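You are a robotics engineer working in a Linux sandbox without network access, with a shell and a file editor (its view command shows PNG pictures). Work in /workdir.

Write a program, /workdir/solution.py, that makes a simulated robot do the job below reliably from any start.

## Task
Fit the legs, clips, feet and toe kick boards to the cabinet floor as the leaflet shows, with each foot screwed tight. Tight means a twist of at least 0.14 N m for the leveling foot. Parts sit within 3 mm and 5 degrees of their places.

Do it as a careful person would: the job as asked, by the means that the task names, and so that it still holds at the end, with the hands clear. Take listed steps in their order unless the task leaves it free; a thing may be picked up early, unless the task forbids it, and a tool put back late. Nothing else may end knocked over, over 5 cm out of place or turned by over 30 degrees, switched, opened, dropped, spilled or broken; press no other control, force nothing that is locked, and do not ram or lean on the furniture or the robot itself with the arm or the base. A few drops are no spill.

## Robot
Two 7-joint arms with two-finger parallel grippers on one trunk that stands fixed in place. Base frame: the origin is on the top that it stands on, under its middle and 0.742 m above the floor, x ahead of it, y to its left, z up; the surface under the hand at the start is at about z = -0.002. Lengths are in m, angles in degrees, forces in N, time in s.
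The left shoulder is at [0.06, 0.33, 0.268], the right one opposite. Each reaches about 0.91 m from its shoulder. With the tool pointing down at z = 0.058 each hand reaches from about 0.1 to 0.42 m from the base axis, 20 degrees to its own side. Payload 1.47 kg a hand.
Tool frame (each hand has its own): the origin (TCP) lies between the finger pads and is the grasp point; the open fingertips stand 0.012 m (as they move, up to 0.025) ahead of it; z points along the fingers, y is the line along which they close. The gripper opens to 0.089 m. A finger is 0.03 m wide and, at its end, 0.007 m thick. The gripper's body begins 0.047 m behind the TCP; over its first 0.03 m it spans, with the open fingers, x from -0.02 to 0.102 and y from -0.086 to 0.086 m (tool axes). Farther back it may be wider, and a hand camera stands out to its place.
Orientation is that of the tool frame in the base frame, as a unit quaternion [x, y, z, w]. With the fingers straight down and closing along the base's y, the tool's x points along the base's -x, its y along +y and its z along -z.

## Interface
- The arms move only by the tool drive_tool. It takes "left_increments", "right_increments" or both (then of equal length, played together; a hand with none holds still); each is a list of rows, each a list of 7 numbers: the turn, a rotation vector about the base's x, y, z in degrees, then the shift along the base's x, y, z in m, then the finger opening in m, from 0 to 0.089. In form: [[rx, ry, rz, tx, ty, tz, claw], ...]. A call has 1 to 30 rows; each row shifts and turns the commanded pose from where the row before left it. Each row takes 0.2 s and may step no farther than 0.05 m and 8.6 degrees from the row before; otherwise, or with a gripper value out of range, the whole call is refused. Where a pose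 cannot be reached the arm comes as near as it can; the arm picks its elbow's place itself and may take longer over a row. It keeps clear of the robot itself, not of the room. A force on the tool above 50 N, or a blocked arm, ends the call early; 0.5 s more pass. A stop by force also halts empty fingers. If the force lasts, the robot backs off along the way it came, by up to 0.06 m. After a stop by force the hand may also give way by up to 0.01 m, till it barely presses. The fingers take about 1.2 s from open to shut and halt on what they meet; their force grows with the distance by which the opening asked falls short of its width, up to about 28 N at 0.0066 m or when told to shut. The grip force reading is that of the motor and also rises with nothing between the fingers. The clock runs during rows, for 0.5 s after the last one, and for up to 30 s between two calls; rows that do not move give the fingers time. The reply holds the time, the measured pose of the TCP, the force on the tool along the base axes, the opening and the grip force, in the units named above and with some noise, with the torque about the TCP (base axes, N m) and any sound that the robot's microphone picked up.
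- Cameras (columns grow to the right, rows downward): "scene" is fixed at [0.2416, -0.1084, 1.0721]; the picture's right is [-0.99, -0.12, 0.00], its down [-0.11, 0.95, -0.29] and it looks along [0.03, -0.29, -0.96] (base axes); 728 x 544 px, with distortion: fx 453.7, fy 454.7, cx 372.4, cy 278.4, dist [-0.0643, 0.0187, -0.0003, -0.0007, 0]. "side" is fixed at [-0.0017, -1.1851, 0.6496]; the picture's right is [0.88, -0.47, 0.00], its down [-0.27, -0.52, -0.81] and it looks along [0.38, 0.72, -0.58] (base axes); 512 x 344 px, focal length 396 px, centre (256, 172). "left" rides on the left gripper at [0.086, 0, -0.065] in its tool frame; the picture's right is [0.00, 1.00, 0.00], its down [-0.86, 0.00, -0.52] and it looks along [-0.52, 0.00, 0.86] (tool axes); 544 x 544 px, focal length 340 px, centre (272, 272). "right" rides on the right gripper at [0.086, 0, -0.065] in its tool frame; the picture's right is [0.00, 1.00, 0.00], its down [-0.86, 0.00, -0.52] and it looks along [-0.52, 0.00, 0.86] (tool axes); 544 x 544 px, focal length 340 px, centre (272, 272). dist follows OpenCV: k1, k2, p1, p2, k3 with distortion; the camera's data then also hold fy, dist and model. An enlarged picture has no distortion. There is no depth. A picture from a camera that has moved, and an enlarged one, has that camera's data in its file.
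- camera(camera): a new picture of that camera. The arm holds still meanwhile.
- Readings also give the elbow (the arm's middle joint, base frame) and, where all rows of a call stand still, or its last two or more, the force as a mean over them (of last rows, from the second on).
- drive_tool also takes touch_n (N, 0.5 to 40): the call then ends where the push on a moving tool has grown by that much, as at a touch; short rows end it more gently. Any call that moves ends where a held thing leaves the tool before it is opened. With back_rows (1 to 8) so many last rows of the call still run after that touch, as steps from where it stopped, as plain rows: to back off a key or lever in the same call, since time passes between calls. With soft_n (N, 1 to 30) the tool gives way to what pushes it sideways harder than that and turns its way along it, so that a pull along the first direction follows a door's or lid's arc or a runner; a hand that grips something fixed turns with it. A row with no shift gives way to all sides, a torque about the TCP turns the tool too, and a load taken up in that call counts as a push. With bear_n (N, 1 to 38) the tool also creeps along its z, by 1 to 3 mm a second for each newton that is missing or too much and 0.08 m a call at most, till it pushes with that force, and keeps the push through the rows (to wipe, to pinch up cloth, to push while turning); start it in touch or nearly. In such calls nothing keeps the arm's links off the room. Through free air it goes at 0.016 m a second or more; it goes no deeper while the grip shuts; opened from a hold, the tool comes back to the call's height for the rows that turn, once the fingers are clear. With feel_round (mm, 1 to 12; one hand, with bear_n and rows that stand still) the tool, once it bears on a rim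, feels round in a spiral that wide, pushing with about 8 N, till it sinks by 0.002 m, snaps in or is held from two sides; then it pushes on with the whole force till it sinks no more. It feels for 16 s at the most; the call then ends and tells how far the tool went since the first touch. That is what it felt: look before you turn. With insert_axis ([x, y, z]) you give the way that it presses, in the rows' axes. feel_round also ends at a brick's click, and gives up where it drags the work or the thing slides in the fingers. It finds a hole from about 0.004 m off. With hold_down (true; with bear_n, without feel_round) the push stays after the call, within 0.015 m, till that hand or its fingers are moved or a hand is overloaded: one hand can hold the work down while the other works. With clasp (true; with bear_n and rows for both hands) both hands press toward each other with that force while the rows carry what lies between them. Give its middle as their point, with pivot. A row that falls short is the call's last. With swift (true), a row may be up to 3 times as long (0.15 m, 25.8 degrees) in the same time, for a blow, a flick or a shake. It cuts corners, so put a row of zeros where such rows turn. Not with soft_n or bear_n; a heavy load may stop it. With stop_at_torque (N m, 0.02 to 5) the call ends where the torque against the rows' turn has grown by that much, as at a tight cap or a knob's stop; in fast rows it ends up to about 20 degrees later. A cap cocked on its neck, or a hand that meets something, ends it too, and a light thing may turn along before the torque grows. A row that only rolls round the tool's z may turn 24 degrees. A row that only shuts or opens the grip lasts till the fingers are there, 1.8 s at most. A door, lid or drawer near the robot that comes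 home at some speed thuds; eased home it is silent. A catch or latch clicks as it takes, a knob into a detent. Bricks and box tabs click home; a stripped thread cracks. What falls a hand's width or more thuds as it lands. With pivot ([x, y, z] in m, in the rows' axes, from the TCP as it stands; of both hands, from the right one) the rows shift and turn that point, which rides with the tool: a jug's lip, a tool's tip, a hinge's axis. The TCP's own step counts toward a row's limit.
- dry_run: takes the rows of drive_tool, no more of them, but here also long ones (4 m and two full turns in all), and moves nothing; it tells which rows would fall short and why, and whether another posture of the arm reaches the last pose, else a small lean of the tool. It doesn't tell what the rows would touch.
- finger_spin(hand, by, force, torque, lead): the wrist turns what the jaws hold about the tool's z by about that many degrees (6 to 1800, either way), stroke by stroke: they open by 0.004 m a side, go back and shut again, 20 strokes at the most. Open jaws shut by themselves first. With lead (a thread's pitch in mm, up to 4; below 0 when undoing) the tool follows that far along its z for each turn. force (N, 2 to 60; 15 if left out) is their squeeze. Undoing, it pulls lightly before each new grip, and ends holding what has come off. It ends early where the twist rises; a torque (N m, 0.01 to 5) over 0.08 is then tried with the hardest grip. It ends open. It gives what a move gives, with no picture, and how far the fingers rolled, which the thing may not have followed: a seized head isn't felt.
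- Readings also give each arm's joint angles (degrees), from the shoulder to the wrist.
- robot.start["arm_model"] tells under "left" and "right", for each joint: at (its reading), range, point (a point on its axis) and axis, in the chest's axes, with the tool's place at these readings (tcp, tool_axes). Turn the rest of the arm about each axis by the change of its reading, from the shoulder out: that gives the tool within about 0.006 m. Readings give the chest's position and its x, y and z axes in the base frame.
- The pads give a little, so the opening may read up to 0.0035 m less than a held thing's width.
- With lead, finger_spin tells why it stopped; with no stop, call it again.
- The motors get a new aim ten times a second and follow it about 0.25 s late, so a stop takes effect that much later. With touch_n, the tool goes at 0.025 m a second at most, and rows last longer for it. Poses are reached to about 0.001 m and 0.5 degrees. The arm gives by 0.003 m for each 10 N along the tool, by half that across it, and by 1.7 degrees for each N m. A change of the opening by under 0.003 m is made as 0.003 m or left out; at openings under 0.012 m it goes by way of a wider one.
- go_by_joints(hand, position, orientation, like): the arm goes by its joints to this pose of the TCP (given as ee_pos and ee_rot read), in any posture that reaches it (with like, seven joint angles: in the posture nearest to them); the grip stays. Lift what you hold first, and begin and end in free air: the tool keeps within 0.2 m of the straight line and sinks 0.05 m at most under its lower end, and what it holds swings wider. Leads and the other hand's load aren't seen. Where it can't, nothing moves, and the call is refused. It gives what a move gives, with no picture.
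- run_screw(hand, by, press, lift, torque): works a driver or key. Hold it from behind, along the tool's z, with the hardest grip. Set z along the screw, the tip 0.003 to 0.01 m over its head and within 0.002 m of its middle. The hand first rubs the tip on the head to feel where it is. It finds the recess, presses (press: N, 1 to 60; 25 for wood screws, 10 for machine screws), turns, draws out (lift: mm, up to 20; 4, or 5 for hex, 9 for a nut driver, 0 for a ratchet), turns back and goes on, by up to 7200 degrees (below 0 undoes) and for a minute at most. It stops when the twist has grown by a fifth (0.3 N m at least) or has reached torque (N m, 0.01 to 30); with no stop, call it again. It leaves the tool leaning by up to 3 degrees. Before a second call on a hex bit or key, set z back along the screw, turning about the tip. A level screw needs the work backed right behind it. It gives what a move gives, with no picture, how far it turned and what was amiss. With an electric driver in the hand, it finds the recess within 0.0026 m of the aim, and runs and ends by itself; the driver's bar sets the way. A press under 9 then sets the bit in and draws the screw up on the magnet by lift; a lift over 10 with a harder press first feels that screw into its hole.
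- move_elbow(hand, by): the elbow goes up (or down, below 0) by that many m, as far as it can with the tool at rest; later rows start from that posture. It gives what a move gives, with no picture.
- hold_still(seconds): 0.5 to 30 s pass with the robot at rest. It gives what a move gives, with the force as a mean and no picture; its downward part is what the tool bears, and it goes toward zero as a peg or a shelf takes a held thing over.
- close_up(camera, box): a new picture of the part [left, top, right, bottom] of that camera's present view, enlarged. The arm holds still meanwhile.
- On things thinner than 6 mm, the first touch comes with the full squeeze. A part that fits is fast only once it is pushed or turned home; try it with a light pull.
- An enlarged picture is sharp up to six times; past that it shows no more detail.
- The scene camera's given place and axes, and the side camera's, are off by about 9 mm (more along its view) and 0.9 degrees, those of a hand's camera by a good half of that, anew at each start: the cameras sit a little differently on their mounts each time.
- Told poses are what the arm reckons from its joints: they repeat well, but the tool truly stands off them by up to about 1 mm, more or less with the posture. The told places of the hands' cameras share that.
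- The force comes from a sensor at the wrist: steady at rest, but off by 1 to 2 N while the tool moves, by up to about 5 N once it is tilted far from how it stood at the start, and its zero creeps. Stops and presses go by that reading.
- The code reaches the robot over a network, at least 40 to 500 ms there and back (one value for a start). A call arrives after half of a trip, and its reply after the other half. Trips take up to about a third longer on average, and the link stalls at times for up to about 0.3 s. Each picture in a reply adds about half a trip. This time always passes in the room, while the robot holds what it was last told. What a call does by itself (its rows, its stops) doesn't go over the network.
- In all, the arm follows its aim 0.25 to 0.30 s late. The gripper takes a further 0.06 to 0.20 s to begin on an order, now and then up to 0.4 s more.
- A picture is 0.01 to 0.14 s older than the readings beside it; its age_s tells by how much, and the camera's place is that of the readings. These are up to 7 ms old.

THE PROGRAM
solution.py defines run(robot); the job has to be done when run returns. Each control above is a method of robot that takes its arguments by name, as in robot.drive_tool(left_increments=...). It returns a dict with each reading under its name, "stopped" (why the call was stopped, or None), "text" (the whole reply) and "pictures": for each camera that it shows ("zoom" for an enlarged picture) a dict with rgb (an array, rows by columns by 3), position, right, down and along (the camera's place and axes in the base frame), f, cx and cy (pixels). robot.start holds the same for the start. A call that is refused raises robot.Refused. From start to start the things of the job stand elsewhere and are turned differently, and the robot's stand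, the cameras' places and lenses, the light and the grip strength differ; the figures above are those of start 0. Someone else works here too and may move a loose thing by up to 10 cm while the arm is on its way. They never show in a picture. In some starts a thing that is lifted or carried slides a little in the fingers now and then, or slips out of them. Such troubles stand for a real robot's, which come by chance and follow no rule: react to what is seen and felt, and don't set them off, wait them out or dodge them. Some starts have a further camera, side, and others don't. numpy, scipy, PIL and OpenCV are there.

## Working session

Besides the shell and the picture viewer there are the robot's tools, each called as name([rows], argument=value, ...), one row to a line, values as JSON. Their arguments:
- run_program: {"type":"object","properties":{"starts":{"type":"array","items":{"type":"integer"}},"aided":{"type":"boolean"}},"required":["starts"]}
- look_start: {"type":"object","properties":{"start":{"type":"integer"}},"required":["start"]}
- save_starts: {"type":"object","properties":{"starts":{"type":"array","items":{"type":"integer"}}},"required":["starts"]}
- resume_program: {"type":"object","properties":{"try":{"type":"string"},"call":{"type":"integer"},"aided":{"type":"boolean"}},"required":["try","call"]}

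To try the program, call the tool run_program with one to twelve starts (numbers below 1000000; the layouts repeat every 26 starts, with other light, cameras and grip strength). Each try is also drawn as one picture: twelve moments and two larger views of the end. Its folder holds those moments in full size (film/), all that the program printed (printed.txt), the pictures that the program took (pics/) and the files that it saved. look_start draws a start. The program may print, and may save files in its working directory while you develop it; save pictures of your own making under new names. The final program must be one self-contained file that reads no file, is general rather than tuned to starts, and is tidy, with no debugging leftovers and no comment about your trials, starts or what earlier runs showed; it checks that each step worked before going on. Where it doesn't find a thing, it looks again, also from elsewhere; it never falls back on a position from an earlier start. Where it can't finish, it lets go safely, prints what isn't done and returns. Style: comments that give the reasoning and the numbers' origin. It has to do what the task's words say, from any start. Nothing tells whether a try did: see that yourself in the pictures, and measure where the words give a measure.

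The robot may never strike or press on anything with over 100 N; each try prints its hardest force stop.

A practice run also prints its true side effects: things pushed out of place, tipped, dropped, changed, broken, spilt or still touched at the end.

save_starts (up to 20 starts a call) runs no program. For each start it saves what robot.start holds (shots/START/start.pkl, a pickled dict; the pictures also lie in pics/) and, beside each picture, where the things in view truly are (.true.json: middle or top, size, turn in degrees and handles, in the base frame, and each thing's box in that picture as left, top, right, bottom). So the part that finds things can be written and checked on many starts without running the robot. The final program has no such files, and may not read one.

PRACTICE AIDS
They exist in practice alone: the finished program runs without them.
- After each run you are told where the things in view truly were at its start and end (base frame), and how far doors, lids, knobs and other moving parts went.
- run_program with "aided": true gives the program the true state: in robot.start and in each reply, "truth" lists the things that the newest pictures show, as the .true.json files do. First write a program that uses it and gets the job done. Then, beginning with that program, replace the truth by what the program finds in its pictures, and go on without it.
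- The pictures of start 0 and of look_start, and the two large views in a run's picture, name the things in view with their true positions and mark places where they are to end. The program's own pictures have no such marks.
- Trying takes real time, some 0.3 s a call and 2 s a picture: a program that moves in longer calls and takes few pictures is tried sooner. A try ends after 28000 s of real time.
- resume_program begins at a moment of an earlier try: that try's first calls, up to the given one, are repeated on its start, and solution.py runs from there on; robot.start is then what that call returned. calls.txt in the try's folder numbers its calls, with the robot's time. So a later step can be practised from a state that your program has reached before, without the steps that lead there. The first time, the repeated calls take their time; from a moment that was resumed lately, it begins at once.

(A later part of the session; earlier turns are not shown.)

```bash
cd /workdir && cat src/70_grips* src/90_job*
```

```text
# ---------------------------------------------------------------- choosing grips

GAPE = 16.0  # The fingers come down this much wider than the thing.


class Grip(namedtuple('Grip', 'tool width fits')):
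    """The tool's pose in a thing's frame and the width between the pads. A grip that `fits` is
    good for fitting the thing, the others only for setting it down where it is easier to take."""

    def opening(self):
        return min(self.width + GAPE, WIDEST) if self.width else 0

    def balls(self):
        return np.vstack([hand_balls(self.width), hand_balls(self.opening())])


def grip_at(point, yaw, lean, beyond, width, fits, aside=0):
    """A grip with the fingertips `beyond` a point of the thing and `aside` from it."""
    return Grip(shift(*point) @ down(yaw, lean) @ shift(aside, 0, beyond - fingertip(width)),
                width, fits)


def both(*sizes):
    return [sign * size for size in sizes for sign in ((1, -1) if size else (1,))]


def clip_grips():
    """A leaning finger stays back so far that its corner, 15 mm off its middle, is 2.4 mm above
    the table. Only pads beside the middle of the square can push a clip down without cocking it."""
    spans = (0, 0, 40.2), (10.4, 90, 60.9), (EYE, 0, 15.6)  # Across, lengthwise, and by the eye.
    for (x, yaw, width), aside, lean, side in itertools.product(
            spans, both(0, 10, 18), both(0, 15, 25, 35, 45), (0, 180)):
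        beyond = (4.6 - 15 * abs(np.sin(np.radians(lean)))) / np.cos(np.radians(lean))
        # The pad's low corner has to lie well on the side face, or on the tip of the eye.
        off = abs(aside - 0.3 * lean)
        point = apply(shift(x, 0, 7) @ turn('z', yaw + side), np.array([aside, 0, 0]))[0]
        grip = grip_at(point, yaw + side, lean, beyond, width, not x and off < 5)
        balls = hand_balls(width)
        if (off < (12 if x else 19)
                and (CLIP.distance(apply(grip.tool, balls[:, :3])) > balls[:, 3] - 1).all()):
            yield grip


def endwise_grips(height, half, sides):
    """Grips on the two ends of a thing that lies on one of these sides, `half` from its axis."""
    return [Grip(shift(z=height / 2) @ turn('z', side) @ turn('x', 90)
                 @ grip_at((0, 0, half - 15), yaw, lean, 0, height, False).tool, height, False)
            for side in sides for yaw in (0, 180) for lean in both(0, 20, 40)]


# The handiest come first. Leaning grips get at things close to an arm's foot and at things that
# lie on their side.
GRIPS = {
    LEG: [grip_at((0, 0, 74), 0, lean, 24, 30, True) for lean in both(0, 20, 35, 50)]
    + [grip_at((0, 0, 58), 0, lean, beyond, 30, True) for beyond in (1.5, -4) for lean in both(45)]
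    + [grip_at((0, 0, 42.5 + z), 0, lean, -2, 30, False)
       for z in both(0, 20, 38) for lean in both(90, 70, 110, 50, 130)]
    + endwise_grips(85, 15, [0])
    + [grip_at((-5 * side, 0, 75), 0, lean * side, 0, 30, False, -15 * side)  # By a corner.
       for lean in (45, 20) for side in (1, -1)],
    CLIP: list(clip_grips()) + endwise_grips(14, 20, [0, 90, 180]),
    FOOT: [grip_at((0, 0, 29), 0, lean, 4.5, 43.8, abs(lean) < 40, aside)
           for aside in both(0, 7) for lean in both(0, 15, 30, 51, 70, 90, 105)]
    + [grip_at((0, 0, 8), 0, lean, 2, 14.6, False) for lean in both(135, 122, 148, 165) + [180]]
    + endwise_grips(35, 12, [0]),
    BOARD: [grip_at((x, 0, 85), yaw, lean, 24, 12, True)
            for x in both(0, 25, 50, 75, 100) for lean in both(0, 15, 30) for yaw in (0, 180)],
    FLOOR: [grip_at(place[:3, 3] + [0, 0, 9], yaw, 0, 5, 42, False)
            for place in SOCKETS[:2] for yaw in (0, 90, 180, 270)]}

# How the tool gets to a thing: the thing's pose (one of those that look alike), the posture high
# above it, that at the grip, and how far apart the two are.
Approach = namedtuple('Approach', 'pose high low rise')
Plan = namedtuple('Plan', 'thing arm grip goal')


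class Planner:
    def __init__(self, scene, mover):
        self.scene, self.mover = scene, mover

    def approaches(self, arm, thing, pose, grip):
        """The ways straight down to a thing at this pose, those with most room for the hand first."""
        poses = pose @ turn('z', np.arange(0, 360, 360 / thing.kind.spins))
        tools, balls = poses @ grip.tool, grip.balls()
        # The fingers close about level, and the tool is at most 60 degrees off straight down.
        poses = poses[(np.abs(tools[:, 2, 1]) < 0.14) & (tools[:, 2, 2] < -0.5)]
        if not len(poses):
            return
        centres = apply(poses @ grip.tool, balls[:, :3])
        room = clearance(centres, balls[:, 3], self.scene.blocks(thing))
        roomiest = np.argsort(-np.minimum(room, 20) - clearance(centres, balls[:, 3], COLUMNS) / 4)
        obstacles = self.scene.obstacles(thing)
        for pose in poses[roomiest[room[roomiest] >= HAND_ROOM]]:
            for rise in 140, 90:  # The first lifts a thing over all others.
                tool = pose @ grip.tool
                found = self.mover.reach(arm, [shift(z=rise) @ tool, tool], balls, obstacles)
                if found:
                    yield Approach(pose, found[0][0], found[0][-1], rise)
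                    break

    def stroke(self, arm, foot, posture):
        """How many degrees the tool can turn a foot clockwise from this posture."""
        tool, postures = arm.frames(posture)[0, 6], [posture]
        for angle in range(10, 330, 10):
            path = arm.follow(postures[-1], moved(tool, [0, 0, 0, 0, 0, -angle]))
            if path is None:
                break
            postures.append(path[-1])
        room = self.mover.room(arm, postures, GRIPS[FOOT][0].balls(), self.scene.obstacles(foot))
        return 10 * int(np.argmin(np.r_[room[1:] >= min(room[0], 0), False]))

    def approach(self, arm, thing, pose, grip):
        """The best way down; to a foot on its thread, the one that leaves the longest stroke."""
        ways = self.approaches(arm, thing, pose, grip)
        if thing.kind is FOOT and thing.seat is not None:
            return max(ways, key=lambda way: self.stroke(arm, thing, way.low), default=None)
        return next(ways, None)

    def over(self, seat):
        """Just above a seat, so that the parts that form it are no obstacle to the fingertips."""
        return shift(z=3) @ self.scene.floor.pose @ seat

    def takes(self, thing, pose, grips):
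        """The arms and grips with which a thing can be taken."""
        arms = sorted(self.mover.arms, key=lambda arm: max(
            norm(arm.shoulder - each[:3, 3]) for each in (pose, self.scene.floor.pose)))
        pairs = sorted(((arm, grip) for grip in grips for arm in arms),
                       key=lambda pair: thing.tries.count((pair[0], id(pair[1]))) // 2)
        return ((arm, grip) for arm, grip in pairs if self.approach(arm, thing, pose, grip))

    def regrip(self, thing):
        """A plan for gripping a part in its seat. A foot is screwed by rolling the tool, so it has
        to be held along its axis, if possible by an arm that has room for a quarter turn."""
        if thing.kind is FOOT:
            takes = sorted(self.takes(thing, thing.pose, GRIPS[FOOT][:1]), key=lambda take: -min(
                self.stroke(take[0], thing, self.approach(take[0], thing, thing.pose, take[1]).low),
                90))
        else:
            takes = self.takes(thing, thing.pose, [grip for grip in GRIPS[thing.kind] if grip.fits])
        return next((Plan(thing, arm, grip, thing.seat) for arm, grip in takes), None)

    def direct(self, thing, pose=None):
        """A plan that brings a thing from its pose, or this one, straight to a free seat."""
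        pose = thing.pose if pose is None else pose
        for arm, grip in self.takes(thing, pose, [each for each in GRIPS[thing.kind] if each.fits]):
            # Each arm leaves the other one the seats that are nearest to it.
            other = self.mover.other(arm).shoulder
            for seat in sorted(self.scene.free_seats(thing.kind),
                               key=lambda seat: -norm(self.over(seat)[:3, 3] - other)):
                if self.approach(arm, thing, self.over(seat), grip):
                    return Plan(thing, arm, grip, seat)
        return None

    def spots(self, thing):
        """Places of bare mat to set a thing down on, the roomiest first."""
        points = self.scene.mat[self.scene.mat[:, 3] > thing.kind.size / 2 + 10, :3]
        room = np.min([block.distance(points) for block in self.scene.blocks(thing)]
                      + [norm(points[:, :2] - arm.shoulder[:2], axis=1) - 130
                         for arm in self.mover.arms], 0) - thing.kind.size / 2
        away = norm(points - self.scene.floor.middle(), axis=1)
        chosen = []
        for i in np.argsort(away / 8 - np.minimum(room, 100)):
            if room[i] > 25 and all(norm(points[i] - each) > 60 for each in chosen):
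                chosen.append(points[i])
                yield shift(*points[i])

    def resting_place(self, arm):
        """Where to put a held thing down: as it lay before, on bare mat or else where it lay."""
        thing = arm.held
        rest = max(thing.kind.layings, key=lambda rest: rest[2, :3] @ arm.origin[2, :3])
        for spot, yaw in itertools.product(itertools.islice(self.spots(thing), 6), range(0, 360, 45)):
            goal = spot @ turn('z', yaw) @ rest
            if self.approach(arm, thing, goal, arm.grip):
                return goal
        return arm.origin

    def detour(self, thing):
        """A plan that sets a thing down where it can be fitted from, or at least more upright."""
        kind = thing.kind
        takes = list(itertools.islice(self.takes(thing, thing.pose, GRIPS[kind]), 6))
        spots = list(itertools.islice(self.spots(thing), 10)) if takes else []
        fallback = None
        for rest, spot, yaw in itertools.product(kind.layings, spots, range(0, 360, 45)):
            goal = spot @ turn('z', yaw) @ rest
            for arm, grip in takes:
                if self.approach(arm, thing, goal, grip):
                    if self.direct(thing, goal):
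                        return Plan(thing, arm, grip, goal)
                    if goal[2, 2] > thing.pose[2, 2] + 0.3:
                        fallback = fallback or Plan(thing, arm, grip, goal)
                    break
        return fallback

    def towing(self, thing):
        """A plan that drags a lying part under the shut fingertips to where they can get round it."""
        kind, blocks = thing.kind, self.scene.blocks(thing)
        skin = apply(thing.pose, kind.skin)
        top = shift(*skin[skin[:, 2] > skin[:, 2].max() - 3].mean(0)[:2], skin[:, 2].max() + 3)
        grips = [Grip(inv(thing.pose) @ top @ down(yaw, lean)
                      @ shift(15 * np.sign(lean), 0, -fingertip(0)), 0, False)
                 for lean in both(0, 20, 40) for yaw in range(0, 360, 30)]
        takes = list(itertools.islice(self.takes(thing, thing.pose, grips), 12))
        ways = list(turn('z', np.arange(0, 360, 15))[:, :3, 0]) if takes else []
        for far in range(15, 180, 15):
            # It may brush other things by a few mm: they only steer it.
            ways = [way for way in ways if clearance((skin + far * way + [0, 0, 3])[None],
                                                     np.zeros(len(skin)), blocks)[0] > -3]
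            for way in ways:
                goal = shift(*far * way) @ thing.pose
                if all(any(self.takes(thing, each, GRIPS[kind]))
                       for each in (goal, shift(*-10 * way) @ goal)):
                    for arm, grip in takes:
                        if all(self.approach(arm, thing, shift(*-back * way) @ goal, grip)
                               for back in range(0, far, 20)):
                            return Plan(thing, arm, grip, goal)
        return None

    def hemmed_in(self, thing):
        """Whether a part could no longer be taken once the legs stand in their sockets."""
        unseen = self.scene.unseen
        self.scene.unseen = unseen + [block.at(self.over(seat)) for kind in (LEG, CLIP, FOOT)
                                      for seat in SEATS[kind] for block in kind.blocks]
        free = any(self.takes(thing, thing.pose, GRIPS[thing.kind]))
        self.scene.unseen = unseen
        return not free

    def roomier_floor(self):
        """A plan that slides the cabinet floor away from an arm's foot, or None if it has room.
        The hand can turn freely only from 165 mm off an arm's axis; 40 mm is still in place."""
        floor = self.scene.floor
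        seats = np.array([seat[:3, 3] for seat in SEATS[LEG] + SEATS[BOARD]])

        def cramp(pose):
            nearest = min(norm(apply(pose, seats)[:, :2] - arm.shoulder[:2], axis=1).min()
                          for arm in self.mover.arms)
            return max(165 - nearest, 0) + apart(pose, floor.pose) / 10

        def gap(pose):
            return clearance(apply(pose, FLOOR.skin)[None], np.zeros(len(FLOOR.skin)),
                             self.scene.blocks(floor))[0]

        goals = [shift(*way * far) @ floor.pose for far in range(10, 41, 5)
                 for way in turn('z', np.arange(0, 360, 15))[:, :3, 0]]
        for goal in sorted(goals, key=cramp):
            if cramp(goal) > cramp(floor.pose) - 3:
                return None
            if gap(goal) > min(gap(floor.pose), 5):
                for arm, grip in self.takes(floor, floor.pose, GRIPS[FLOOR]):
                    if self.approach(arm, floor, goal, grip):
                        return Plan(floor, arm, grip, goal)
        return None
# ---------------------------------------------------------------- the job

PATIENCE = 7  # After so many setbacks with no further part fitted, the job is given up.


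class Job:
    """The order of the work, and what to do when a step goes wrong."""

    def __init__(self, robot):
        self.scene = Scene()
        self.mover = Mover(robot, self.scene)
        self.watcher = Watcher(self.scene, self.mover)
        self.planner = Planner(self.scene, self.mover)
        self.fitter = Fitter(self.scene, self.mover, self.watcher, self.planner)
        self.surveyed = self.made_room = False

    def advance(self, kind):
        """Does the next step for one kind of part; False if none is left."""
        scene, planner, fitter = self.scene, self.planner, self.fitter
        started = [thing for thing in scene.all(kind)
                   if thing.seat is not None and not thing.home and len(thing.tries) < 3]
        if not started and not scene.free_seats(kind):
            return False
        loose = scene.loose(kind)
        for things, make_plan, carry_out in ((started, planner.regrip, fitter.finish),
                                             (loose, planner.direct, fitter.fit_part),
                                             (loose, planner.detour, fitter.move_aside),
                                             (loose, planner.towing, fitter.slide)):
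            for plan in filter(None, map(make_plan, things)):
                carry_out(plan)
                return True
        raise Setback(f'no {kind.name} can be found and reached')

    def work(self):
        if not self.surveyed:
            self.watcher.survey()
            self.surveyed = True
        plan = None if self.made_room else self.planner.roomier_floor()
        if plan:
            self.fitter.slide(plan)
        self.made_room = True
        small = [thing for kind in (LEG, CLIP, FOOT) for thing in self.scene.loose(kind)]
        for plan in filter(None, map(self.planner.detour, filter(self.planner.hemmed_in, small))):
            self.fitter.move_aside(plan)
        while any(map(self.advance, SEATS)):
            pass
        self.watcher.look_again(self.scene.floor.middle())
        if any(map(self.advance, SEATS)):
            raise Setback('the last look showed that more was to be done')

    def free_hands(self):
        """Opens each hand or sets down what it carries, and lifts it clear of the work."""
        for arm in self.mover.arms:
            if not arm.held and not arm.opening:
                self.fitter.let_go(arm)
            self.mover.lift_clear(arm)
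            if arm.held:
                self.fitter.set_down(arm, self.planner.resting_place(arm))

    def missing(self):
        return {kind.name: kind.count - sum(thing.home for thing in self.scene.all(kind))
                for kind in SEATS}

    def persevere(self):
        """Works, and after each setback looks again where it came, till nothing more helps."""
        trouble, setbacks = None, []
        while len(setbacks) < 5 * PATIENCE and setbacks.count(self.missing()) < PATIENCE:
            try:
                self.free_hands()
                if self.surveyed:
                    self.watcher.look_again(trouble)
                self.work()
                return
            except Setback as setback:
                print(f'Setback: {setback}.')
                trouble = np.r_[self.mover.busy.tool[:2, 3], self.scene.table]
                setbacks.append(self.missing())

    def retire(self):
        """Leaves both hands empty and clear of the work, as far as each step allows."""
        with contextlib.suppress(Setback):
            self.free_hands()
        for arm in self.mover.arms:
            with contextlib.suppress(Setback):
                if arm.held:  # No way to a free place: it is lowered onto whatever is below.
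                    self.mover.rise(arm, self.scene.table - arm.tool[2, 3], pace=3, touch_n=4)
                    self.fitter.let_go(arm)
                    self.mover.lift_clear(arm)
                self.mover.park(arm)


def run(robot):
    job = Job(robot)
    job.persevere()
    job.retire()
    undone = [f'{name} ({count} of them)' for name, count in job.missing().items() if count]
    print(f'Not fitted: {", ".join(undone)}.' if undone else 'All parts are fitted.')
```

```bash
cd /workdir && cat src/80_fitting*; cat dev/h_log.py; cat dev/h_rest.py; cat dev/ed.py; cat dev/build.py
```

```text
# ---------------------------------------------------------------- handling and fitting

GIVE = 0.45  # The arm and the pads yield by this many mm for each newton along the tool.
# How far past the mouth a light push has to bring a part; one that sits on the rim stays at 0.
CAUGHT = {LEG: 4.0, CLIP: 1.8, FOOT: 2.5, BOARD: 1.8}
THREAD, PITCH = 12.0, 3.0  # A foot goes down its thread by this much in all, and in one turn.
TIGHT = 0.22  # N m: half as much again as the task asks, and less than turns the whole work.


class Fitter:
    """Takes parts, sets them down and fits them."""

    def __init__(self, scene, mover, watcher, planner):
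        self.scene, self.mover, self.watcher, self.planner = scene, mover, watcher, planner

    def come_above(self, arm, thing, pose, grip):
        approach = self.planner.approach(arm, thing, pose, grip)
        if not approach:
            raise Setback(f'the hand has no room at the {thing.kind.name}')
        self.mover.travel(arm, approach.high)
        return approach

    def lower(self, arm, *tools):
        """Moves through air that ought to be free, slowly enough to stop at a touch."""
        if self.mover.drive(arm, *tools, pace=5, touch_n=5):
            raise Setback('the hand met something on its way down')
        if apart(arm.tool, tools[-1]) > 3.5:
            raise Setback('the arm fell short of its aim')

    def close_on(self, arm, thing, grip):
        self.mover.fingers(arm, 0)
        if not -4.5 < arm.width - grip.width < 2:  # The pads give by up to 3.5 mm.
            raise Setback(f'the fingers shut to {arm.width:.0f} mm on a {thing.kind.name}')

    def check_place(self, thing, views):
        """Updates a thing's pose. One that was missed before, and then found in place by a look
        from all round, just shows badly from here."""
        planned = thing.pose
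        seen = self.scene.confirm(thing, views)
        hidden = thing.kind is not FLOOR and not self.scene.sightings(thing, views)
        if not (seen or hidden or thing.missed) or apart(thing.pose, planned) > 8:
            thing.missed = not seen
            raise Setback(f'a {thing.kind.name} is not where it was')

    def take_hold(self, arm, thing, grip):
        """Looks at a thing from high above and from close by, and grips it where it is now."""
        thing.tries.append((arm, id(grip)))
        if abs(arm.opening - grip.opening()) > 3:
            self.mover.fingers(arm, grip.opening())
        approach = self.come_above(arm, thing, thing.pose, grip)
        spin = inv(thing.pose) @ approach.pose
        views = []
        for close in False, True:
            views.append(self.watcher.picture(arm))
            if thing.seat is not None:
                self.check_place(self.scene.floor, views)
            self.check_place(thing, views)
            tool = thing.pose @ spin @ grip.tool
            tips = apply(tool, hand_balls(arm.opening)[:, :3])[:, 2].min()
            over = shift(z=apply(thing.pose, thing.kind.skin)[:, 2].max() - tips + 14) @ tool
            self.lower(arm, over, *[tool] * close)
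        self.close_on(arm, thing, grip)
        arm.grip = grip
        return approach._replace(pose=thing.pose @ spin)

    def pick(self, arm, thing, grip):
        approach = self.take_hold(arm, thing, grip)
        arm.held, arm.origin = thing, approach.pose
        self.mover.rise(arm, approach.rise, pace=18)

    def let_go(self, arm):
        """Takes the load off the arm, so that it doesn't spring forward, and opens the fingers."""
        if arm.force[2] > 4:
            self.mover.rise(arm, GIVE * (arm.force[2] - 2), pace=4)
        arm.held = None
        self.mover.fingers(arm, min(arm.width + GAPE, WIDEST))

    def check_hold(self, arm, view):
        """Measures how the held thing lies between the pads; returns how far it has slid."""
        kind, before = arm.held.kind, arm.held.pose
        pads = arm.tool @ shift(z=fingertip(arm.width) - 10)

        def fitted(start, play, reaches, doubt):
            pose = fit(kind, start, [view], (), play, reaches, frame=pads)
            return edge_match(kind, pose, [view], ()) / doubt, pose

        # The more a fit may move, the better it matches by chance, so the more it is doubted.
        free = (3, 0.3, 3, 0.01, 5, 0.01), (8, 6, 4, 2, 1, 1)
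        options = [fitted(before, (0.2, 0.2, 0.05, 0.01, 0.01, 0.01), (2, 1, 1), 1),
                   fitted(before, *free, 1.05)]
        options += [fitted(shift(z=-slid) @ pads @ turn('y', swung) @ inv(pads) @ before, *free, 1.2)
                    for slid in (0, 12, 24, 36) for swung in both(0, 15, 30)]
        score, pose = max(options, key=first)
        if score < CONVINCING:
            raise Setback(f'it is not clear how the {kind.name} lies in the fingers')
        arm.held.pose, arm.grip = pose, arm.grip._replace(tool=inv(pose) @ arm.tool)
        return norm(apply(pose, kind.skin) - apply(before, kind.skin), axis=1).max()

    def carry_above(self, arm, pose):
        """Brings the held thing high over a pose. Returns the approach and the view from there."""
        for _ in range(3):
            approach = self.come_above(arm, arm.held, pose, arm.grip)
            view = self.watcher.picture(arm)
            if self.check_hold(arm, view) < 4:
                return approach, view
        raise Setback(f'a {arm.held.kind.name} keeps sliding in the fingers')

    def set_down(self, arm, goal):
        """Lowers the held thing onto the table, till it is felt to bear."""
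        thing = arm.held
        approach = self.come_above(arm, thing, goal, arm.grip)
        tool = approach.pose @ arm.grip.tool
        if not self.mover.drive(arm, shift(z=8) @ tool, pace=5, touch_n=4):
            self.mover.drive(arm, shift(z=-4) @ tool, pace=1.5, touch_n=2.5)
        thing.pose = approach.pose
        self.let_go(arm)
        self.mover.drive(arm, shift(z=approach.rise) @ tool)

    def aim(self, arm, seat):
        """Brings the held part close over a seat. Returns the approach and the part's pose there.
        Part and cabinet floor are measured in one picture, so the errors of camera and arm cancel."""
        floor = self.scene.floor
        approach, view = self.carry_above(arm, self.planner.over(seat))
        spun = seat @ inv(self.planner.over(seat)) @ approach.pose
        self.check_place(floor, [view])
        self.lower(arm, floor.pose @ spun @ shift(z=ENTRY[arm.held.kind] + 28) @ arm.grip.tool)
        view = self.watcher.picture(arm)
        if self.check_hold(arm, view) > 8:
            raise Setback(f'a {arm.held.kind.name} slid in the fingers')
        self.check_place(floor, [view])
        return approach, floor.pose @ spun

    def hook_on(self, arm, mouth):
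        """A clip has no chamfer and only 0.6 mm of play a side, less than the arm can aim. So it is
        tilted, and its low corner is hooked over the leg's; the leg is loose and leans along.
        Returns the pose of the leg's top, with its height as felt."""
        def tool(corner, out, up, tilt):
            return (mouth @ turn('z', corner) @ shift(out, 0, up) @ turn('y', tilt)
                    @ turn('z', -corner) @ arm.grip.tool)

        corner = max((45, 135, 225, 315),
                     key=lambda corner: self.mover.room_to(arm, tool(corner, 3.5, 12, 8)))
        self.lower(arm, tool(corner, 3.5, 9, 8))
        if not self.mover.drive(arm, tool(corner, 3.5, -6, 8), pace=1, touch_n=2):
            raise Setback('no leg was felt under a clip')
        # Tilted by 8 degrees, it touches with its middle 0.4 mm and its corner 3.5 mm below the top.
        mouth = shift(z=arm.tool[2, 3] - tool(corner, 3.5, -0.4, 8)[2, 3]) @ mouth
        self.mover.drive(arm, tool(corner, 3.5, 0.8, 8), tool(corner, -2.5, 0.8, 8),
                         tool(corner, -2.5, -1.8, 0), pace=1.5, swing=2)
        return mouth

    def set_in(self, arm, place):
        """Starts the held part into its place, and feels that it has caught."""
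        kind, mover = arm.held.kind, self.mover
        mouth = place @ shift(z=ENTRY[kind])
        if kind is CLIP:
            mouth = self.hook_on(arm, mouth)
        else:
            # A board's lower edge passes the eyes with 2 mm to spare, so it comes from outside.
            way = [shift(0, -4, 26), shift(0, -4, 8)] * (kind is BOARD) + [shift(z=5)]
            self.lower(arm, *[mouth @ step @ arm.grip.tool for step in way])
        rim = mouth @ arm.grip.tool
        mover.drive(arm, shift(z=-12) @ rim, pace=1, touch_n=8)
        if rim[2, 3] - arm.tool[2, 3] < CAUGHT[kind]:
            mover.drive(arm, arm.tool, bear_n=12, feel_round=4, insert_axis=[0, 0, -1])
        if rim[2, 3] - arm.tool[2, 3] < CAUGHT[kind]:
            raise Setback(f'a {kind.name} did not go in')

    def push_home(self, arm, thing, place):
        """Pushes a gripped part down till it stops. The motors' lag adds 10 N to the first push and
        3 N to the slower second one, so both stay under the robot's stop at 50 N."""
        for force, pace in (26, 3), (38, 1):
            seated = place @ arm.grip.tool
            self.mover.drive(arm, shift(z=-3 - GIVE * force) @ seated, pace=pace, touch_n=force)
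            thing.home = arm.tool[2, 3] - seated[2, 3] < 2.5
            if thing.home:
                break

    def screw_home(self, arm, foot):
        """Turns a gripped foot down its thread, stroke by stroke, and tightens it."""
        mover, gripped, zero = self.mover, arm.tool, arm.torque[2]
        stroke = self.planner.stroke(arm, foot, arm.joints)
        if stroke < 20:
            raise Setback('the hand has no room to turn a foot')

        def rolled():
            return (heading(gripped) - heading(arm.tool) + 5) % 360 - 5

        height, turned = min(self.scene.height(foot), THREAD), 0
        # A quick stroke would overrun the seat and swing the whole work round, so the last 2 mm
        # are turned slowly. Running free, the thread takes 0.04 N m.
        quick = (height - 2) / PITCH * 360
        for _ in range(int((quick + 900) / stroke) + 3):
            fast = np.clip(quick - turned, 0, stroke)
            seated = (mover.roll(arm, -fast, swing=20, bear_n=3, stop_at_torque=0.1)
                      or mover.roll(arm, fast - stroke, swing=4, bear_n=6, stop_at_torque=0.08))
            # From there the twist grows by 0.01 N m a degree. It reads true only at rest.
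            for _ in np.arange(rolled(), min(rolled() + 24, stroke + 3), 1.5) if seated else ():
                mover.roll(arm, -1.5, swing=0.75, bear_n=8)
                foot.home = arm.torque[2] - zero > TIGHT
                if foot.home:
                    return
            turned += rolled()
            self.let_go(arm)
            mover.roll(arm, rolled(), swing=23)
            mover.drive(arm, shift(z=-min(turned / 360 * PITCH, height)) @ gripped)
            self.close_on(arm, foot, arm.grip)
        raise Setback('a foot turns without getting tight')

    def leave(self, arm, thing, approach):
        """Lets go of a part in its seat, and sees from above that it stays there."""
        self.let_go(arm)
        self.mover.rise(arm, arm.frames(approach.high)[0, 6, 2, 3] - arm.tool[2, 3])
        views = [self.watcher.picture(arm)]
        self.check_place(self.scene.floor, views)
        if not self.scene.confirm(thing, views):
            raise Setback(f'a {thing.kind.name} is not seen in its place')

    def fit_part(self, plan):
        """Takes a part to its seat. A foot is left standing on its thread, to be gripped afresh."""
        thing, arm = plan.thing, plan.arm
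        self.pick(arm, thing, plan.grip)
        approach, place = self.aim(arm, plan.goal)
        self.set_in(arm, place)
        thing.seat, thing.pose, thing.tries, arm.held = plan.goal, place, [], None
        if thing.kind is not FOOT:
            self.push_home(arm, thing, place)
        self.leave(arm, thing, approach)

    def finish(self, plan):
        """Grips a part that is started into its seat, and brings it home."""
        thing, arm = plan.thing, plan.arm
        approach = self.take_hold(arm, thing, plan.grip)
        if thing.kind is FOOT:
            self.screw_home(arm, thing)
        else:
            self.push_home(arm, thing, shift(z=-self.scene.height(thing)) @ approach.pose)
        self.leave(arm, thing, approach)

    def move_aside(self, plan):
        self.pick(plan.arm, plan.thing, plan.grip)
        self.carry_above(plan.arm, plan.goal)
        self.set_down(plan.arm, plan.goal)

    def slide(self, plan):
        """Slides a thing along the table, gripped or else under the shut fingertips."""
        thing, arm, mover = plan.thing, plan.arm, self.mover
        slide = plan.goal @ inv(thing.pose)
        approach = self.take_hold(arm, thing, plan.grip)
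        gripped = arm.tool
        if plan.grip.width:
            mover.drive(arm, slide @ gripped, pace=4, touch_n=15)  # The floor slides at about 4 N.
            self.let_go(arm)
        else:
            mover.rise(arm, -14, pace=1, touch_n=2)
            mover.drive(arm, slide @ arm.tool, pace=4, bear_n=5)
        self.scene.move(thing, shift(*step_to(gripped, arm.tool)[:2]) @ thing.pose)
        mover.rise(arm, approach.rise)
# ---- dev logging hook
import pickle,time,traceback
_LOG=None; _ST=dict(t=0,n=0,truth={},views=[],F=None)
_print=print
def print(*a):
    if not str(a[0]).startswith('Setback'): _print(*a)
PATIENCE=4
def _log(*a): _print('%4d %6.1f'%(_ST['n'],_ST['t']),*a,file=_LOG,flush=True)
def _f(v,k=1): return ' '.join(('%%.%df'%k)%x for x in np.ravel(v))
def _p(T): return '[%s|%.1f t%.1f]'%(_f(T[:3,3]),heading(T),np.degrees(np.arccos(min(abs(T[2,2]),1))))
class _Robot:
    def __init__(s,r): s.r=r; s.start=r.start; s.Refused=r.Refused
    def __getattr__(s,name):
        def f(**k):
            _ST['n']+=1
            try: rep=getattr(s.r,name)(**k)
            except s.Refused as e: _log('REFUSED',name,e,'from',_f(_ST['J'].mover.busy.joints),'to',_f(np.array(k.get('like',0))*_ST['J'].mover.busy.signs),'w',_ST['J'].mover.busy.width); raise
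            _ST['t']=rep.get('time_s',_ST['t']); h=k.get('hand') or next((x[:-11] for x in k if x.endswith('_increments')),None)
            if rep.get('truth') and rep.get('pictures'): _ST['truth']=rep['truth']
            if h and h+'_ee_pos' in rep:
                T=shift(*1000*np.array(rep[h+'_ee_pos'])); T[:3,:3]=Rotation.from_quat(rep[h+'_ee_rot']).as_matrix()
                rows=k.get(h+'_increments'); o={a:b for a,b in k.items() if a in('touch_n','bear_n','stop_at_torque','feel_round','soft_n')}
                _log('  ',h[0],'go' if rows is None else 'd%d(%s)'%(len(rows),_f(np.sum(rows,0)[2:6]*[1,1e3,1e3,1e3])),' '.join('%s%s'%(a[:2],b) for a,b in o.items()),_p(T),'F',_f(rep[h+'_force']),'T%.2f'%rep[h+'_torque'][2],'w%.1f'%(1000*rep[h+'_gripper_width']),'STOP '+rep['stopped'][:60]+(' .. '+rep['stopped'][60:260] if 'feel_round' in k else '') if rep['stopped'] else '',*[l for l in rep['text'].split('\n') if l.startswith('heard')])
            return rep
        return f
def _wrap(cls,name,show):
    g=getattr(cls,name)
    def f(s,*a,**k):
        before=show(s,None,*a) if show else _log('==',name,*[x.kind.name+_p(x.pose) if isinstance(x,Thing) else x.name if isinstance(x,(Arm,Kind)) else 'g%d'%[i for G in GRIPS.values() for i,q in enumerate(G) if q is x][0] if isinstance(x,Grip) else _p(x) if isinstance(x,np.ndarray) and x.shape==(4,4) else '' for x in a])
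        r=g(s,*a,**k)
        if show: show(s,(before,r),*a)
        return r
    setattr(cls,name,f)
def _true(t):
    c=[(1000*np.array(x['centre']),x) for x in _ST['truth'] if x['name'].split()[-1]==t.kind.name.split()[-1]]
    if not c: return ''
    c,x=min(c,key=lambda c:norm(c[0]-t.middle())); return 'true-est %s tilt %s'%(_f(c-t.middle()),x['tilt'])
def _confirm(s,r,t,views,*a):
    if r is None: return t.pose
    _log('  confirm',t.kind.name,r[1],'m%.2f'%match(t.kind,t.pose,views,s.blocks(t)),'step',_f(step_to(r[0],t.pose)),_true(t))
def _hold(s,r,arm,view):
    if r is None: return arm.grip.tool
    m=shift(*arm.held.kind.middle); T=arm.tool@inv(arm.grip.tool)
    _log('  hold m%.2f slid %.1f'%(edge_match(arm.held.kind,T,[view],()),r[1]),'step',_f(step_to(inv(r[0])@m,inv(arm.grip.tool)@m)[[0,1,2,4]]),_true(Thing(arm.held.kind,T)))
def _pic(s,r,arm,*a):
    if r is None: return
    v=r[1]; S=s.scene
    _ST['views'].append(dict(n=_ST['n'],arm=arm.name,pic={k:x for k,x in _ST['pic'].items() if k!='rgb'},png=cv2.imencode('.png',_ST['pic']['rgb'],[cv2.IMWRITE_PNG_COMPRESSION,1])[1],balls=np.float32(v.balls),tool=arm.tool,error=v.camera.error,table=S.table,truth=_ST['truth'],
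        things=[(t.kind.name,t.pose,t.seat is not None) for t in S.things],held=S.things.index(arm.held) if arm.held else None,hold=arm.grip and inv(arm.grip.tool),grip=arm.grip and tuple(arm.grip),home=[t.home for t in S.things]))
_vi=View.__init__
def _vinit(s,p,*a): _ST['pic']=p; _vi(s,p,*a)
View.__init__=_vinit
def _survey(s,r):
    if r is None: return _log('== survey')
    _log('table %.2f'%s.scene.table,*[_f(step_to(np.eye(4),c.error),2)+';' for c in s.cameras.values()])
    for t in s.scene.things: _log('  ',t.kind.name,_p(t.pose))
_wrap(Scene,'confirm',_confirm); _wrap(Fitter,'check_hold',_hold); _wrap(Watcher,'picture',_pic); _wrap(Watcher,'survey',_survey)
def _plan(s,r,p):
    if r is None: _log('==',_ST['nm'],p.arm.name,p.thing.kind.name+_p(p.thing.pose),'g%d'%[i for i,q in enumerate(GRIPS[p.thing.kind]) if q is p.grip][0],_p(p.goal))
for _n in 'fit_part finish move_aside slide'.split():
    _wrap(Fitter,_n,lambda s,r,p,n=_n:(_ST.update(nm=n),_plan(s,r,p)))
for _n in 'set_in set_down'.split(): _wrap(Fitter,_n,None)
def _refresh(s,r,*a):
    if r is None: return list(s.things)
    _log('  refresh',len(a[0]),'views; gone',*[t.kind.name+_p(t.pose) for t in r[0] if t not in s.things],'new',*[t.kind.name+_p(t.pose)+'S'*(t.seat is not None) for t in s.things if t not in r[0]])
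_wrap(Scene,'refresh',_refresh)
_si=Setback.__init__
def _sinit(s,m): _log('!! SETBACK',m); _si(s,m)
Setback.__init__=_sinit
_ji=Job.__init__
def _jinit(s,r): _ST['J']=s; _ji(s,r)
Job.__init__=_jinit
_run=run
def run(robot):
    global _LOG
    _LOG=open('log.txt','w'); t=time.time(); c=time.process_time()
    try: _run(_Robot(robot))
    except Exception as e: _log(traceback.format_exc()); print('CRASH',repr(e)[:200])
    _log('end real %.0f cpu %.0f'%(time.time()-t,time.process_time()-c)); pickle.dump(_ST['views'],open('views.pkl','wb'))
def _restore(J,run,n):
    "state of a logged run as of its last picture up to call n"
    V=[r for r in pickle.load(open(f'/workdir/runs/{run}/views.pkl','rb')) if r['n']<=n]; S,W=J.scene,J.watcher
    KK={k.name:k for k in (FLOOR,LEG,CLIP,FOOT,BOARD,HOLDER,STAND,LEAFLET)}; A={a.name:a for a in J.mover.arms}; W.cameras={}
    i=next(i for i,r in enumerate(V) if len(r['things'])>1); last=V[-1]; ov=[]
    for r in V[:i]:
        pic=dict(r['pic'],rgb=cv2.imdecode(r['png'],1)); a=A[r['arm']]
        if a not in W.cameras:
            W.cameras[a]=Camera(pic,r['tool']); L=[l for l in open(f'/workdir/runs/{run}/log.txt') if ' table ' in l][0].split('table')[1].replace(';','').split()
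            W.cameras[a].error=moved(np.eye(4),np.float64(L[1:7] if a.name=='right' else L[7:13]))
        ov.append(View(pic,W.cameras[a],r['balls']))
    S.things=[Thing(KK[k],p) for k,p,s in V[i]['things']]; S.floor=S.things[0]; S.table=last['table']; S.mat=W.map_mat(ov)
    S.things=[Thing(KK[a],p) for a,p,s in last['things']]; S.floor=S.things[0]; S.table=last['table']; S.unseen=[box(600,800,0,275,740,860)]; J.surveyed=J.made_room=True
    for t,(a,p,s),h in zip(S.things,last['things'],last['home']):
        t.home=h
        if s: t.seat=min(SEATS[t.kind],key=lambda q:norm((S.floor.pose@q)[:2,3]-p[:2,3]))
    for a in A.values(): a.opening=a.width
def _resumed(robot,run,n):
    robot.start['pictures']=pickle.load(open('/workdir/shots/0/start.pkl','rb'))['pictures']
    J=Job(robot); _restore(J,run,n); return J
def sub(f,a,b):
    f='/workdir/src/'+f.replace('.py','')+'.py' if '/' not in f else f
    s=open(f).read(); assert s.count(a)==1,(f,a[:60],s.count(a)); open(f,'w').write(s.replace(a,b))
def between(f,a,b,new):
    "replace from the start of a up to (not including) b; b None = end"
    f='/workdir/src/'+f.replace('.py','')+'.py' if '/' not in f else f
    s=open(f).read(); assert s.count(a)==1,(f,a[:60],s.count(a)); i=s.index(a); j=len(s) if b is None else s.index(b,i+1)
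    open(f,'w').write(s[:i]+new+s[j:])
import glob,sys
src='\n\n'.join(open(f).read() for f in sorted(glob.glob('/workdir/src/*.py')))
open('/workdir/dev/sol.py','w').write(src)
if len(sys.argv)>1:
    for h in sys.argv[1:]:
        if h!='final': src+='\n\n'+open(f'/workdir/dev/{h}.py').read()
    open('/workdir/solution.py','w').write(src)
print(src.count('\n'),'lines')
```

```bash
cd /workdir && cat dev/t_plan.py; cat dev/par.sh; ls /tmp/*.pkl | head -50 | tr '\n' ' '; grep -h -B1 "slipped\|left the tool" runs/0{22,2[3-9],3*}_*/log.txt | cut -c1-170 | head -70
```

```text
import sys; sys.path.insert(0,'/workdir/dev')
from vt import *
class Rb: start=pickle.load(open('/workdir/shots/0/start.pkl','rb'))
def setup(n):
    views,S=ldany(n); M=Mover(Rb,S); w=Watcher(S,M); S.mat=w.map_mat(views); P=Planner(S,M)
    for a in M.arms: a.joints=a.parked
    return S,M,P
def main(n):
    S,M,P=setup(n); t0=time.time(); L=['']
    def go(a,q):
        o=M.other(a)
        if q is not a.parked and o.joints is not o.parked: go(o,o.parked)
        for i in range(6):
            r=M.route(a,q,not i)
            if r: break
        if not r or i: print(a.joints.round(),q.round(),M.room(a,[a.joints,q],a.load(),S.blocks(a.held)),a.held)
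        L[0]+='NOWAY' if not r else '~'*i+('+%d'%(len(r)-1) if len(r)>2 else ''); a.joints=q
    def do(p,goal):
        a=p.arm; a.width=p.grip.width+GAPE; go(a,P.approach(a,p.thing,p.thing.pose,p.grip).high)
        if goal is not None:
            a.held,a.grip,a.width=p.thing,p.grip,p.grip.width; go(a,P.approach(a,p.thing,goal,p.grip).high); a.held=None; a.width+=GAPE
    p=P.roomier_floor()
    if p: L[0]+=' slide%s'%step_to(S.floor.pose,p.goal)[:2].round(); S.move(S.floor,p.goal)
    for p in filter(None,map(P.detour,filter(P.hemmed_in,S.loose(LEG)+S.loose(CLIP)+S.loose(FOOT)))):
        L[0]+=' early %s %s%d(%d,%d)'%(p.thing.kind.name,p.arm.name[0],[i for i,g in enumerate(GRIPS[p.thing.kind]) if g is p.grip][0],*p.goal[:2,3]); do(p,p.goal); p.thing.pose=p.goal
    for kind in SEATS:
        L[0]+=' |'+kind.name
        for _ in range(10):
            if not S.free_seats(kind): break
            T=S.loose(kind); p=next(filter(None,map(P.direct,T)),None)
            gi=lambda p:[i for i,g in enumerate(GRIPS[kind]) if g is p.grip][0]
            if p:
                L[0]+=' %s%d'%(p.arm.name[0],gi(p)); do(p,P.over(p.goal)); t=p.thing
                t.seat=p.goal; t.pose=S.floor.pose@p.goal
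                if kind is FOOT:
                    t.pose=t.pose@shift(z=12); p=P.regrip(t)
                    L[0]+='(%s%d)'%(p.arm.name[0],P.stroke(p.arm,t,P.approach(p.arm,t,t.pose,p.grip).low)) if p else '(NOSCREW)'
                    if p: do(p,None)
                    t.pose=t.pose@shift(z=-12)
                continue
            p=next(filter(None,map(P.detour,T)),None)
            if not p: L[0]+=' STUCK%s'%[t.middle().round().tolist() for t in T]; break
            L[0]+=' via%s%d(%d,%d,%d)'%(p.arm.name[0],gi(p),*p.goal[:2,3],round(np.degrees(np.arccos(p.goal[2,2])))); do(p,p.goal); p.thing.pose=p.goal
    print(n,'%.0fs'%(time.time()-t0),L[0],flush=True)
if __name__=='__main__':
    for n in sys.argv[1:]: main(n)
#!/bin/bash
# par.sh script args... : two at a time
export OMP_NUM_THREADS=1 OPENBLAS_NUM_THREADS=1; s=$1; shift; printf '%s\n' "$@" | xargs -P2 -n1 python3 /workdir/dev/$s
/tmp/fit0.pkl /tmp/fit1.pkl /tmp/fit13.pkl /tmp/fit16.pkl /tmp/fit19.pkl /tmp/fit2.pkl /tmp/fit21.pkl /tmp/fit23.pkl /tmp/fit4.pkl /tmp/fit7.pkl /tmp/fit8.pkl /tmp/fit9.pkl /tmp/hold_029_start10.pkl /tmp/hold_029_start11.pkl /tmp/hold_029_start12.pkl /tmp/hold_029_start14.pkl /tmp/hold_029_start15.pkl /tmp/hold_029_start17.pkl /tmp/hold_029_start18.pkl /tmp/hold_029_start20.pkl /tmp/hold_029_start22.pkl /tmp/hold_029_start24.pkl /tmp/hold_029_start32.pkl /tmp/hold_035_start105.pkl /tmp/hold_035_start113.pkl /tmp/hold_035_start115.pkl /tmp/hold_035_start118.pkl /tmp/hold_035_start122.pkl /tmp/hold_035_start123.pkl /tmp/hold_035_start125.pkl /tmp/hold_035_start129.pkl /tmp/hold_035_start154.pkl /tmp/hole_022_start0.pkl /tmp/hole_022_start5.pkl /tmp/hole_023_start0.pkl /tmp/hole_029_start10.pkl /tmp/hole_029_start11.pkl /tmp/hole_029_start12.pkl /tmp/hole_029_start14.pkl /tmp/hole_029_start15.pkl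 /tmp/hole_029_start17.pkl /tmp/hole_029_start18.pkl /tmp/hole_029_start20.pkl /tmp/hole_029_start22.pkl /tmp/hole_029_start24.pkl /tmp/hole_029_start32.pkl /tmp/holes.pkl /tmp/survey.pkl  170  299.1    r d8(0.0 0.0 0.0 140.0)  [295.1 15.8 213.3|15.4 t0.0] F 0.4 -0.2 -0.7 T0.00 w30.0 
 171  301.1    r go  [313.8 -123.2 243.2|49.7 t1.3] F 0.2 0.1 -0.4 T0.00 w0.0 STOP stopped (right hand): the held thing left the tool; the comm heard: thud
 171  301.1 !! SETBACK a leg slipped out of the fingers
--
  96  182.6    r d8(0.0 0.0 0.0 140.0)  [216.2 37.2 212.1|48.3 t0.5] F -0.2 0.1 -0.4 T-0.01 w30.0 
  97  185.9    r go  [413.5 -431.3 236.1|93.8 t0.2] F 0.3 -0.2 0.3 T-0.02 w0.0 STOP stopped (right hand): the held thing left the tool; the comm heard: thud
  97  185.9 !! SETBACK a leg slipped out of the fingers
--
   8  249.7    r d1(0.0 0.0 0.0 0.0)  [379.6 110.9 41.6|90.4 t44.9] F 0.1 0.3 -0.2 T-0.01 w9.6 
  10  252.0    r d10(0.0 0.0 0.0 30.0)  [379.8 111.2 57.2|90.4 t44.9] F 0.4 0.1 -0.2 T0.02 w0.0 STOP stopped in row 6 (right hand): the held thing left the tool;
  10  252.0 !! SETBACK stopped in row 6 (right hand): the held thing left the tool; the commanded pose is now the measured one
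--
    raise Setback(stopped)
<run_path>.Setback: stopped in row 6 (right hand): the held thing left the tool; the commanded pose is now the measured one
--
 105  196.9    l d1(0.0 0.0 0.0 0.0)  [127.0 163.8 68.4|175.8 t20.1] F -0.1 0.1 -0.2 T0.00 w30.0 
 106  199.7    l d8(0.0 0.0 0.0 140.0)  [126.9 163.8 208.0|175.8 t19.9] F -0.1 0.2 -0.2 T0.00 w0.0 STOP stopped in row 8 (left hand): the held thing left the tool; 
 106  199.7 !! SETBACK a leg slipped out of the fingers
--
 208  466.1    r d1(0.0 0.0 0.0 0.0)  [256.0 -487.8 24.3|-67.6 t0.3] F -0.1 -0.4 0.3 T0.02 w39.9 
 209  468.4    r d8(0.0 0.0 0.0 140.0)  [256.2 -487.3 120.9|-67.6 t0.5] F -0.2 -0.5 -0.4 T-0.01 w12.5 STOP stopped in row 6 (right hand): the held thing left the tool;
 209  468.4 !! SETBACK a clip slipped out of the fingers
--
 502 1271.1    r d8(0.0 0.0 0.0 140.0)  [475.0 -490.3 187.4|45.3 t1.5] F -0.4 -0.8 -0.7 T-0.03 w42.6 
 503 1272.3    r go  [474.9 -490.3 186.5|45.3 t1.6] F -0.4 -0.9 -0.6 T-0.02 w0.0 STOP stopped (right hand): the held thing left the tool; the comm heard: thud
 503 1272.3 !! SETBACK a foot slipped out of the fingers
--
 613 1563.3    r d1(0.0 0.0 0.0 0.0)  [367.7 -297.4 89.2|0.2 t0.2] F -1.0 -0.9 -0.8 T-0.04 w12.2 
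 614 1565.5    r d8(0.0 0.0 0.0 140.0)  [367.4 -297.6 190.1|0.2 t0.4] F -0.5 -0.9 -1.2 T-0.03 w0.0 STOP stopped in row 6 (right hand): the held thing left the tool;
 614 1565.5 !! SETBACK a board slipped out of the fingers
--
 278  505.7    r go  [280.5 116.4 495.4|11.7 t34.1] F 0.1 0.4 0.3 T-0.01 w59.6 
 279  507.2    r go  [303.8 214.9 445.5|33.0 t30.9] F -0.2 2.9 -0.3 T-0.07 w35.3 STOP stopped (right hand): the held thing left the tool; the comm heard: thud, thud
 279  507.2 !! SETBACK stopped (right hand): the held thing left the tool; the commanded pose is now the measured one
--
 280  509.2    r go  [310.5 407.5 160.9|89.8 t34.9] F -0.2 0.5 0.1 T0.00 w0.0 
 280  509.2 !! SETBACK a clip slipped out of the fingers
--
 285  596.1    r d1(0.0 0.0 0.0 0.0)  [485.6 -450.3 17.7|-154.6 t0.1] F -0.1 0.1 0.8 T0.00 w40.2 
 286  597.9    r d8(0.0 0.0 0.0 140.0)  [485.7 -450.4 96.1|-154.6 t0.1] F 0.0 -0.1 0.0 T0.00 w4.3 STOP stopped in row 5 (right hand): the held thing left the tool;
 286  597.9 !! SETBACK a clip slipped out of the fingers
--
 333  697.8    r d8(0.0 0.0 0.0 140.0)  [152.5 -423.2 159.1|-45.2 t25.0] F 0.2 0.0 0.8 T0.00 w60.8 
 334  701.2    r go  [419.1 -58.0 459.8|130.7 t30.8] F -0.4 0.3 -0.7 T0.01 w28.9 STOP stopped (right hand): the held thing left the tool; the comm heard: thud
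 334  701.2 !! SETBACK a clip slipped out of the fingers
--
 105  207.8    l d8(0.0 0.0 0.0 140.0)  [411.4 332.3 210.1|-158.4 t0.4] F 0.0 -0.1 0.0 T0.00 w30.0 
 106  209.6    l go  [414.9 319.4 222.0|-151.9 t0.3] F 0.0 -0.6 1.1 T-0.02 w0.0 STOP stopped (left hand): the held thing left the tool; the comma heard: thud
 106  209.6 !! SETBACK a leg slipped out of the fingers
--
 349  693.2    r go  [300.2 286.3 165.6|45.1 t34.9] F 0.4 0.5 -0.2 T-0.04 w40.0 
 351  696.7    r d27(-0.0 0.2 0.1 -132.1) to4 [300.7 286.3 125.8|45.0 t35.0] F 0.3 0.5 -0.2 T-0.04 w21.6 STOP stopped in row 9 (right hand): the held thing left the tool;
--
 215  398.6    r go  [250.0 -115.3 165.4|90.1 t15.0] F 0.7 0.1 0.0 T0.03 w60.8 
 217  402.8    r d27(-0.2 -0.1 0.4 -131.8) to4 [249.9 -115.0 103.2|89.8 t14.8] F 1.2 0.1 0.0 T0.05 w36.7 STOP stopped in row 13 (right hand): the held thing left the tool
--
 269  505.9    r d8(0.0 0.0 0.0 140.0)  [240.5 -108.5 165.7|-179.9 t0.0] F 1.2 0.5 -0.2 T-0.01 w40.0 
 270  509.6    r go  [372.6 -250.9 267.2|20.1 t7.1] F 0.8 -0.6 0.2 T-0.03 w0.0 STOP stopped (right hand): the held thing left the tool; the comm heard: thud
 270  509.6 !! SETBACK a clip slipped out of the fingers
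--
 138  261.5    r d1(0.0 0.0 0.0 0.0)  [422.0 -9.7 74.7|129.3 t0.3] F 0.1 -0.2 0.4 T0.00 w30.1 
 139  263.1    r d8(0.0 0.0 0.0 140.0)  [421.8 -10.2 157.5|129.3 t0.3] F 0.0 0.1 0.2 T0.01 w0.0 STOP stopped in row 5 (right hand): the held thing left the tool;
 139  263.1 !! SETBACK a leg slipped out of the fingers
```

```bash
cd /workdir && cat dev/t_hold.py; cat dev/ev.sh dev/ls.sh; grep -n -B9 -A4 "did not go in" runs/035_105/log.txt | cut -c1-220 | head -30
```

```text
import sys; sys.path.insert(0,'/workdir/dev')
from t_hole import *
run=sys.argv[1]; R=[]; last=None
for v in iv(run,lambda r:r['held'] is not None):
    r=v.rec
    if r['held'] is None: continue
    kind=v.S.things[r['held']].kind
    if last is None or r['n']-last>9: hold=r['hold']
    last=r['n']; before=r['tool']@hold; pads=r['tool']@shift(z=fingertip(r['grip'][1])-10)
    def fitted(start,play,reaches):
        pose=fit(kind,start,[v],(),play,reaches,frame=pads); return edge_match(kind,pose,[v],()),pose
    free=(3,.3,3,.01,5,.01),(8,6,4,2,1,1)
    O=[fitted(before,(.2,.2,.05,.01,.01,.01),(2,1,1)),fitted(before,*free)]
    O.append(max((fitted(shift(z=-s)@pads@turn('y',w)@inv(pads)@before,*free) for s in (0,12,24,36) for w in both(0,15,30)),key=first))
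    c=[x for x in r['truth'] if x['name'].split()[-1]==kind.name]; mid=lambda p:apply(p,kind.middle)[0]
    if not c: continue
    c=min(c,key=lambda x:norm(1000*np.array(x['centre'])-mid(before)))
    err=lambda p:(norm(1000*np.array(c['centre'])-mid(p)),abs(c['tilt']-np.degrees(np.arccos(np.clip(p[2,2],-1,1)))))
    R.append((run,r['n'],kind.name,[(s,norm(apply(p,kind.skin)-apply(before,kind.skin),axis=1).max(),*err(p)) for s,p in O]))
pickle.dump(R,open(f'/tmp/hold_{run}.pkl','wb'))
#!/bin/bash
# ev.sh 035_115 [from to]: steps and setbacks only
awk -v a=${2:-0} -v b=${3:-99999} '$1>=a && $1<=b' /workdir/runs/${1/_/_start}/log.txt | grep "== [fms][iol]\|== set_down\|SETBACK\|refresh" | grep -v "SETBACK go_by" | sed 's/  */ /g; s/\.[0-9]//g; s/!! SETBACK/!!/' | cut -d' ' -f2,4- | cut -c1-${W:-140}
#!/bin/bash
# ls.sh RUN : short account of each start
for d in /workdir/runs/$1_start*; do echo "--- $(basename $d) $(tail -n1 $d/log.txt)"; grep -c "== fit_part" $d/log.txt | tr '\n' ' '; grep "SETBACK\|REFUSED\|Error\| fe[0-9]\|refresh.*\[" $d/log.txt | sed 's/d1(0.0 0.0 0.0 0.0)//' | cut -c1-${W:-150} | head -${N:-8}; tail -n1 $d/printed.txt | cut -c1-150; donegrep: runs/035_105/log.txt: No such file or directory
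```

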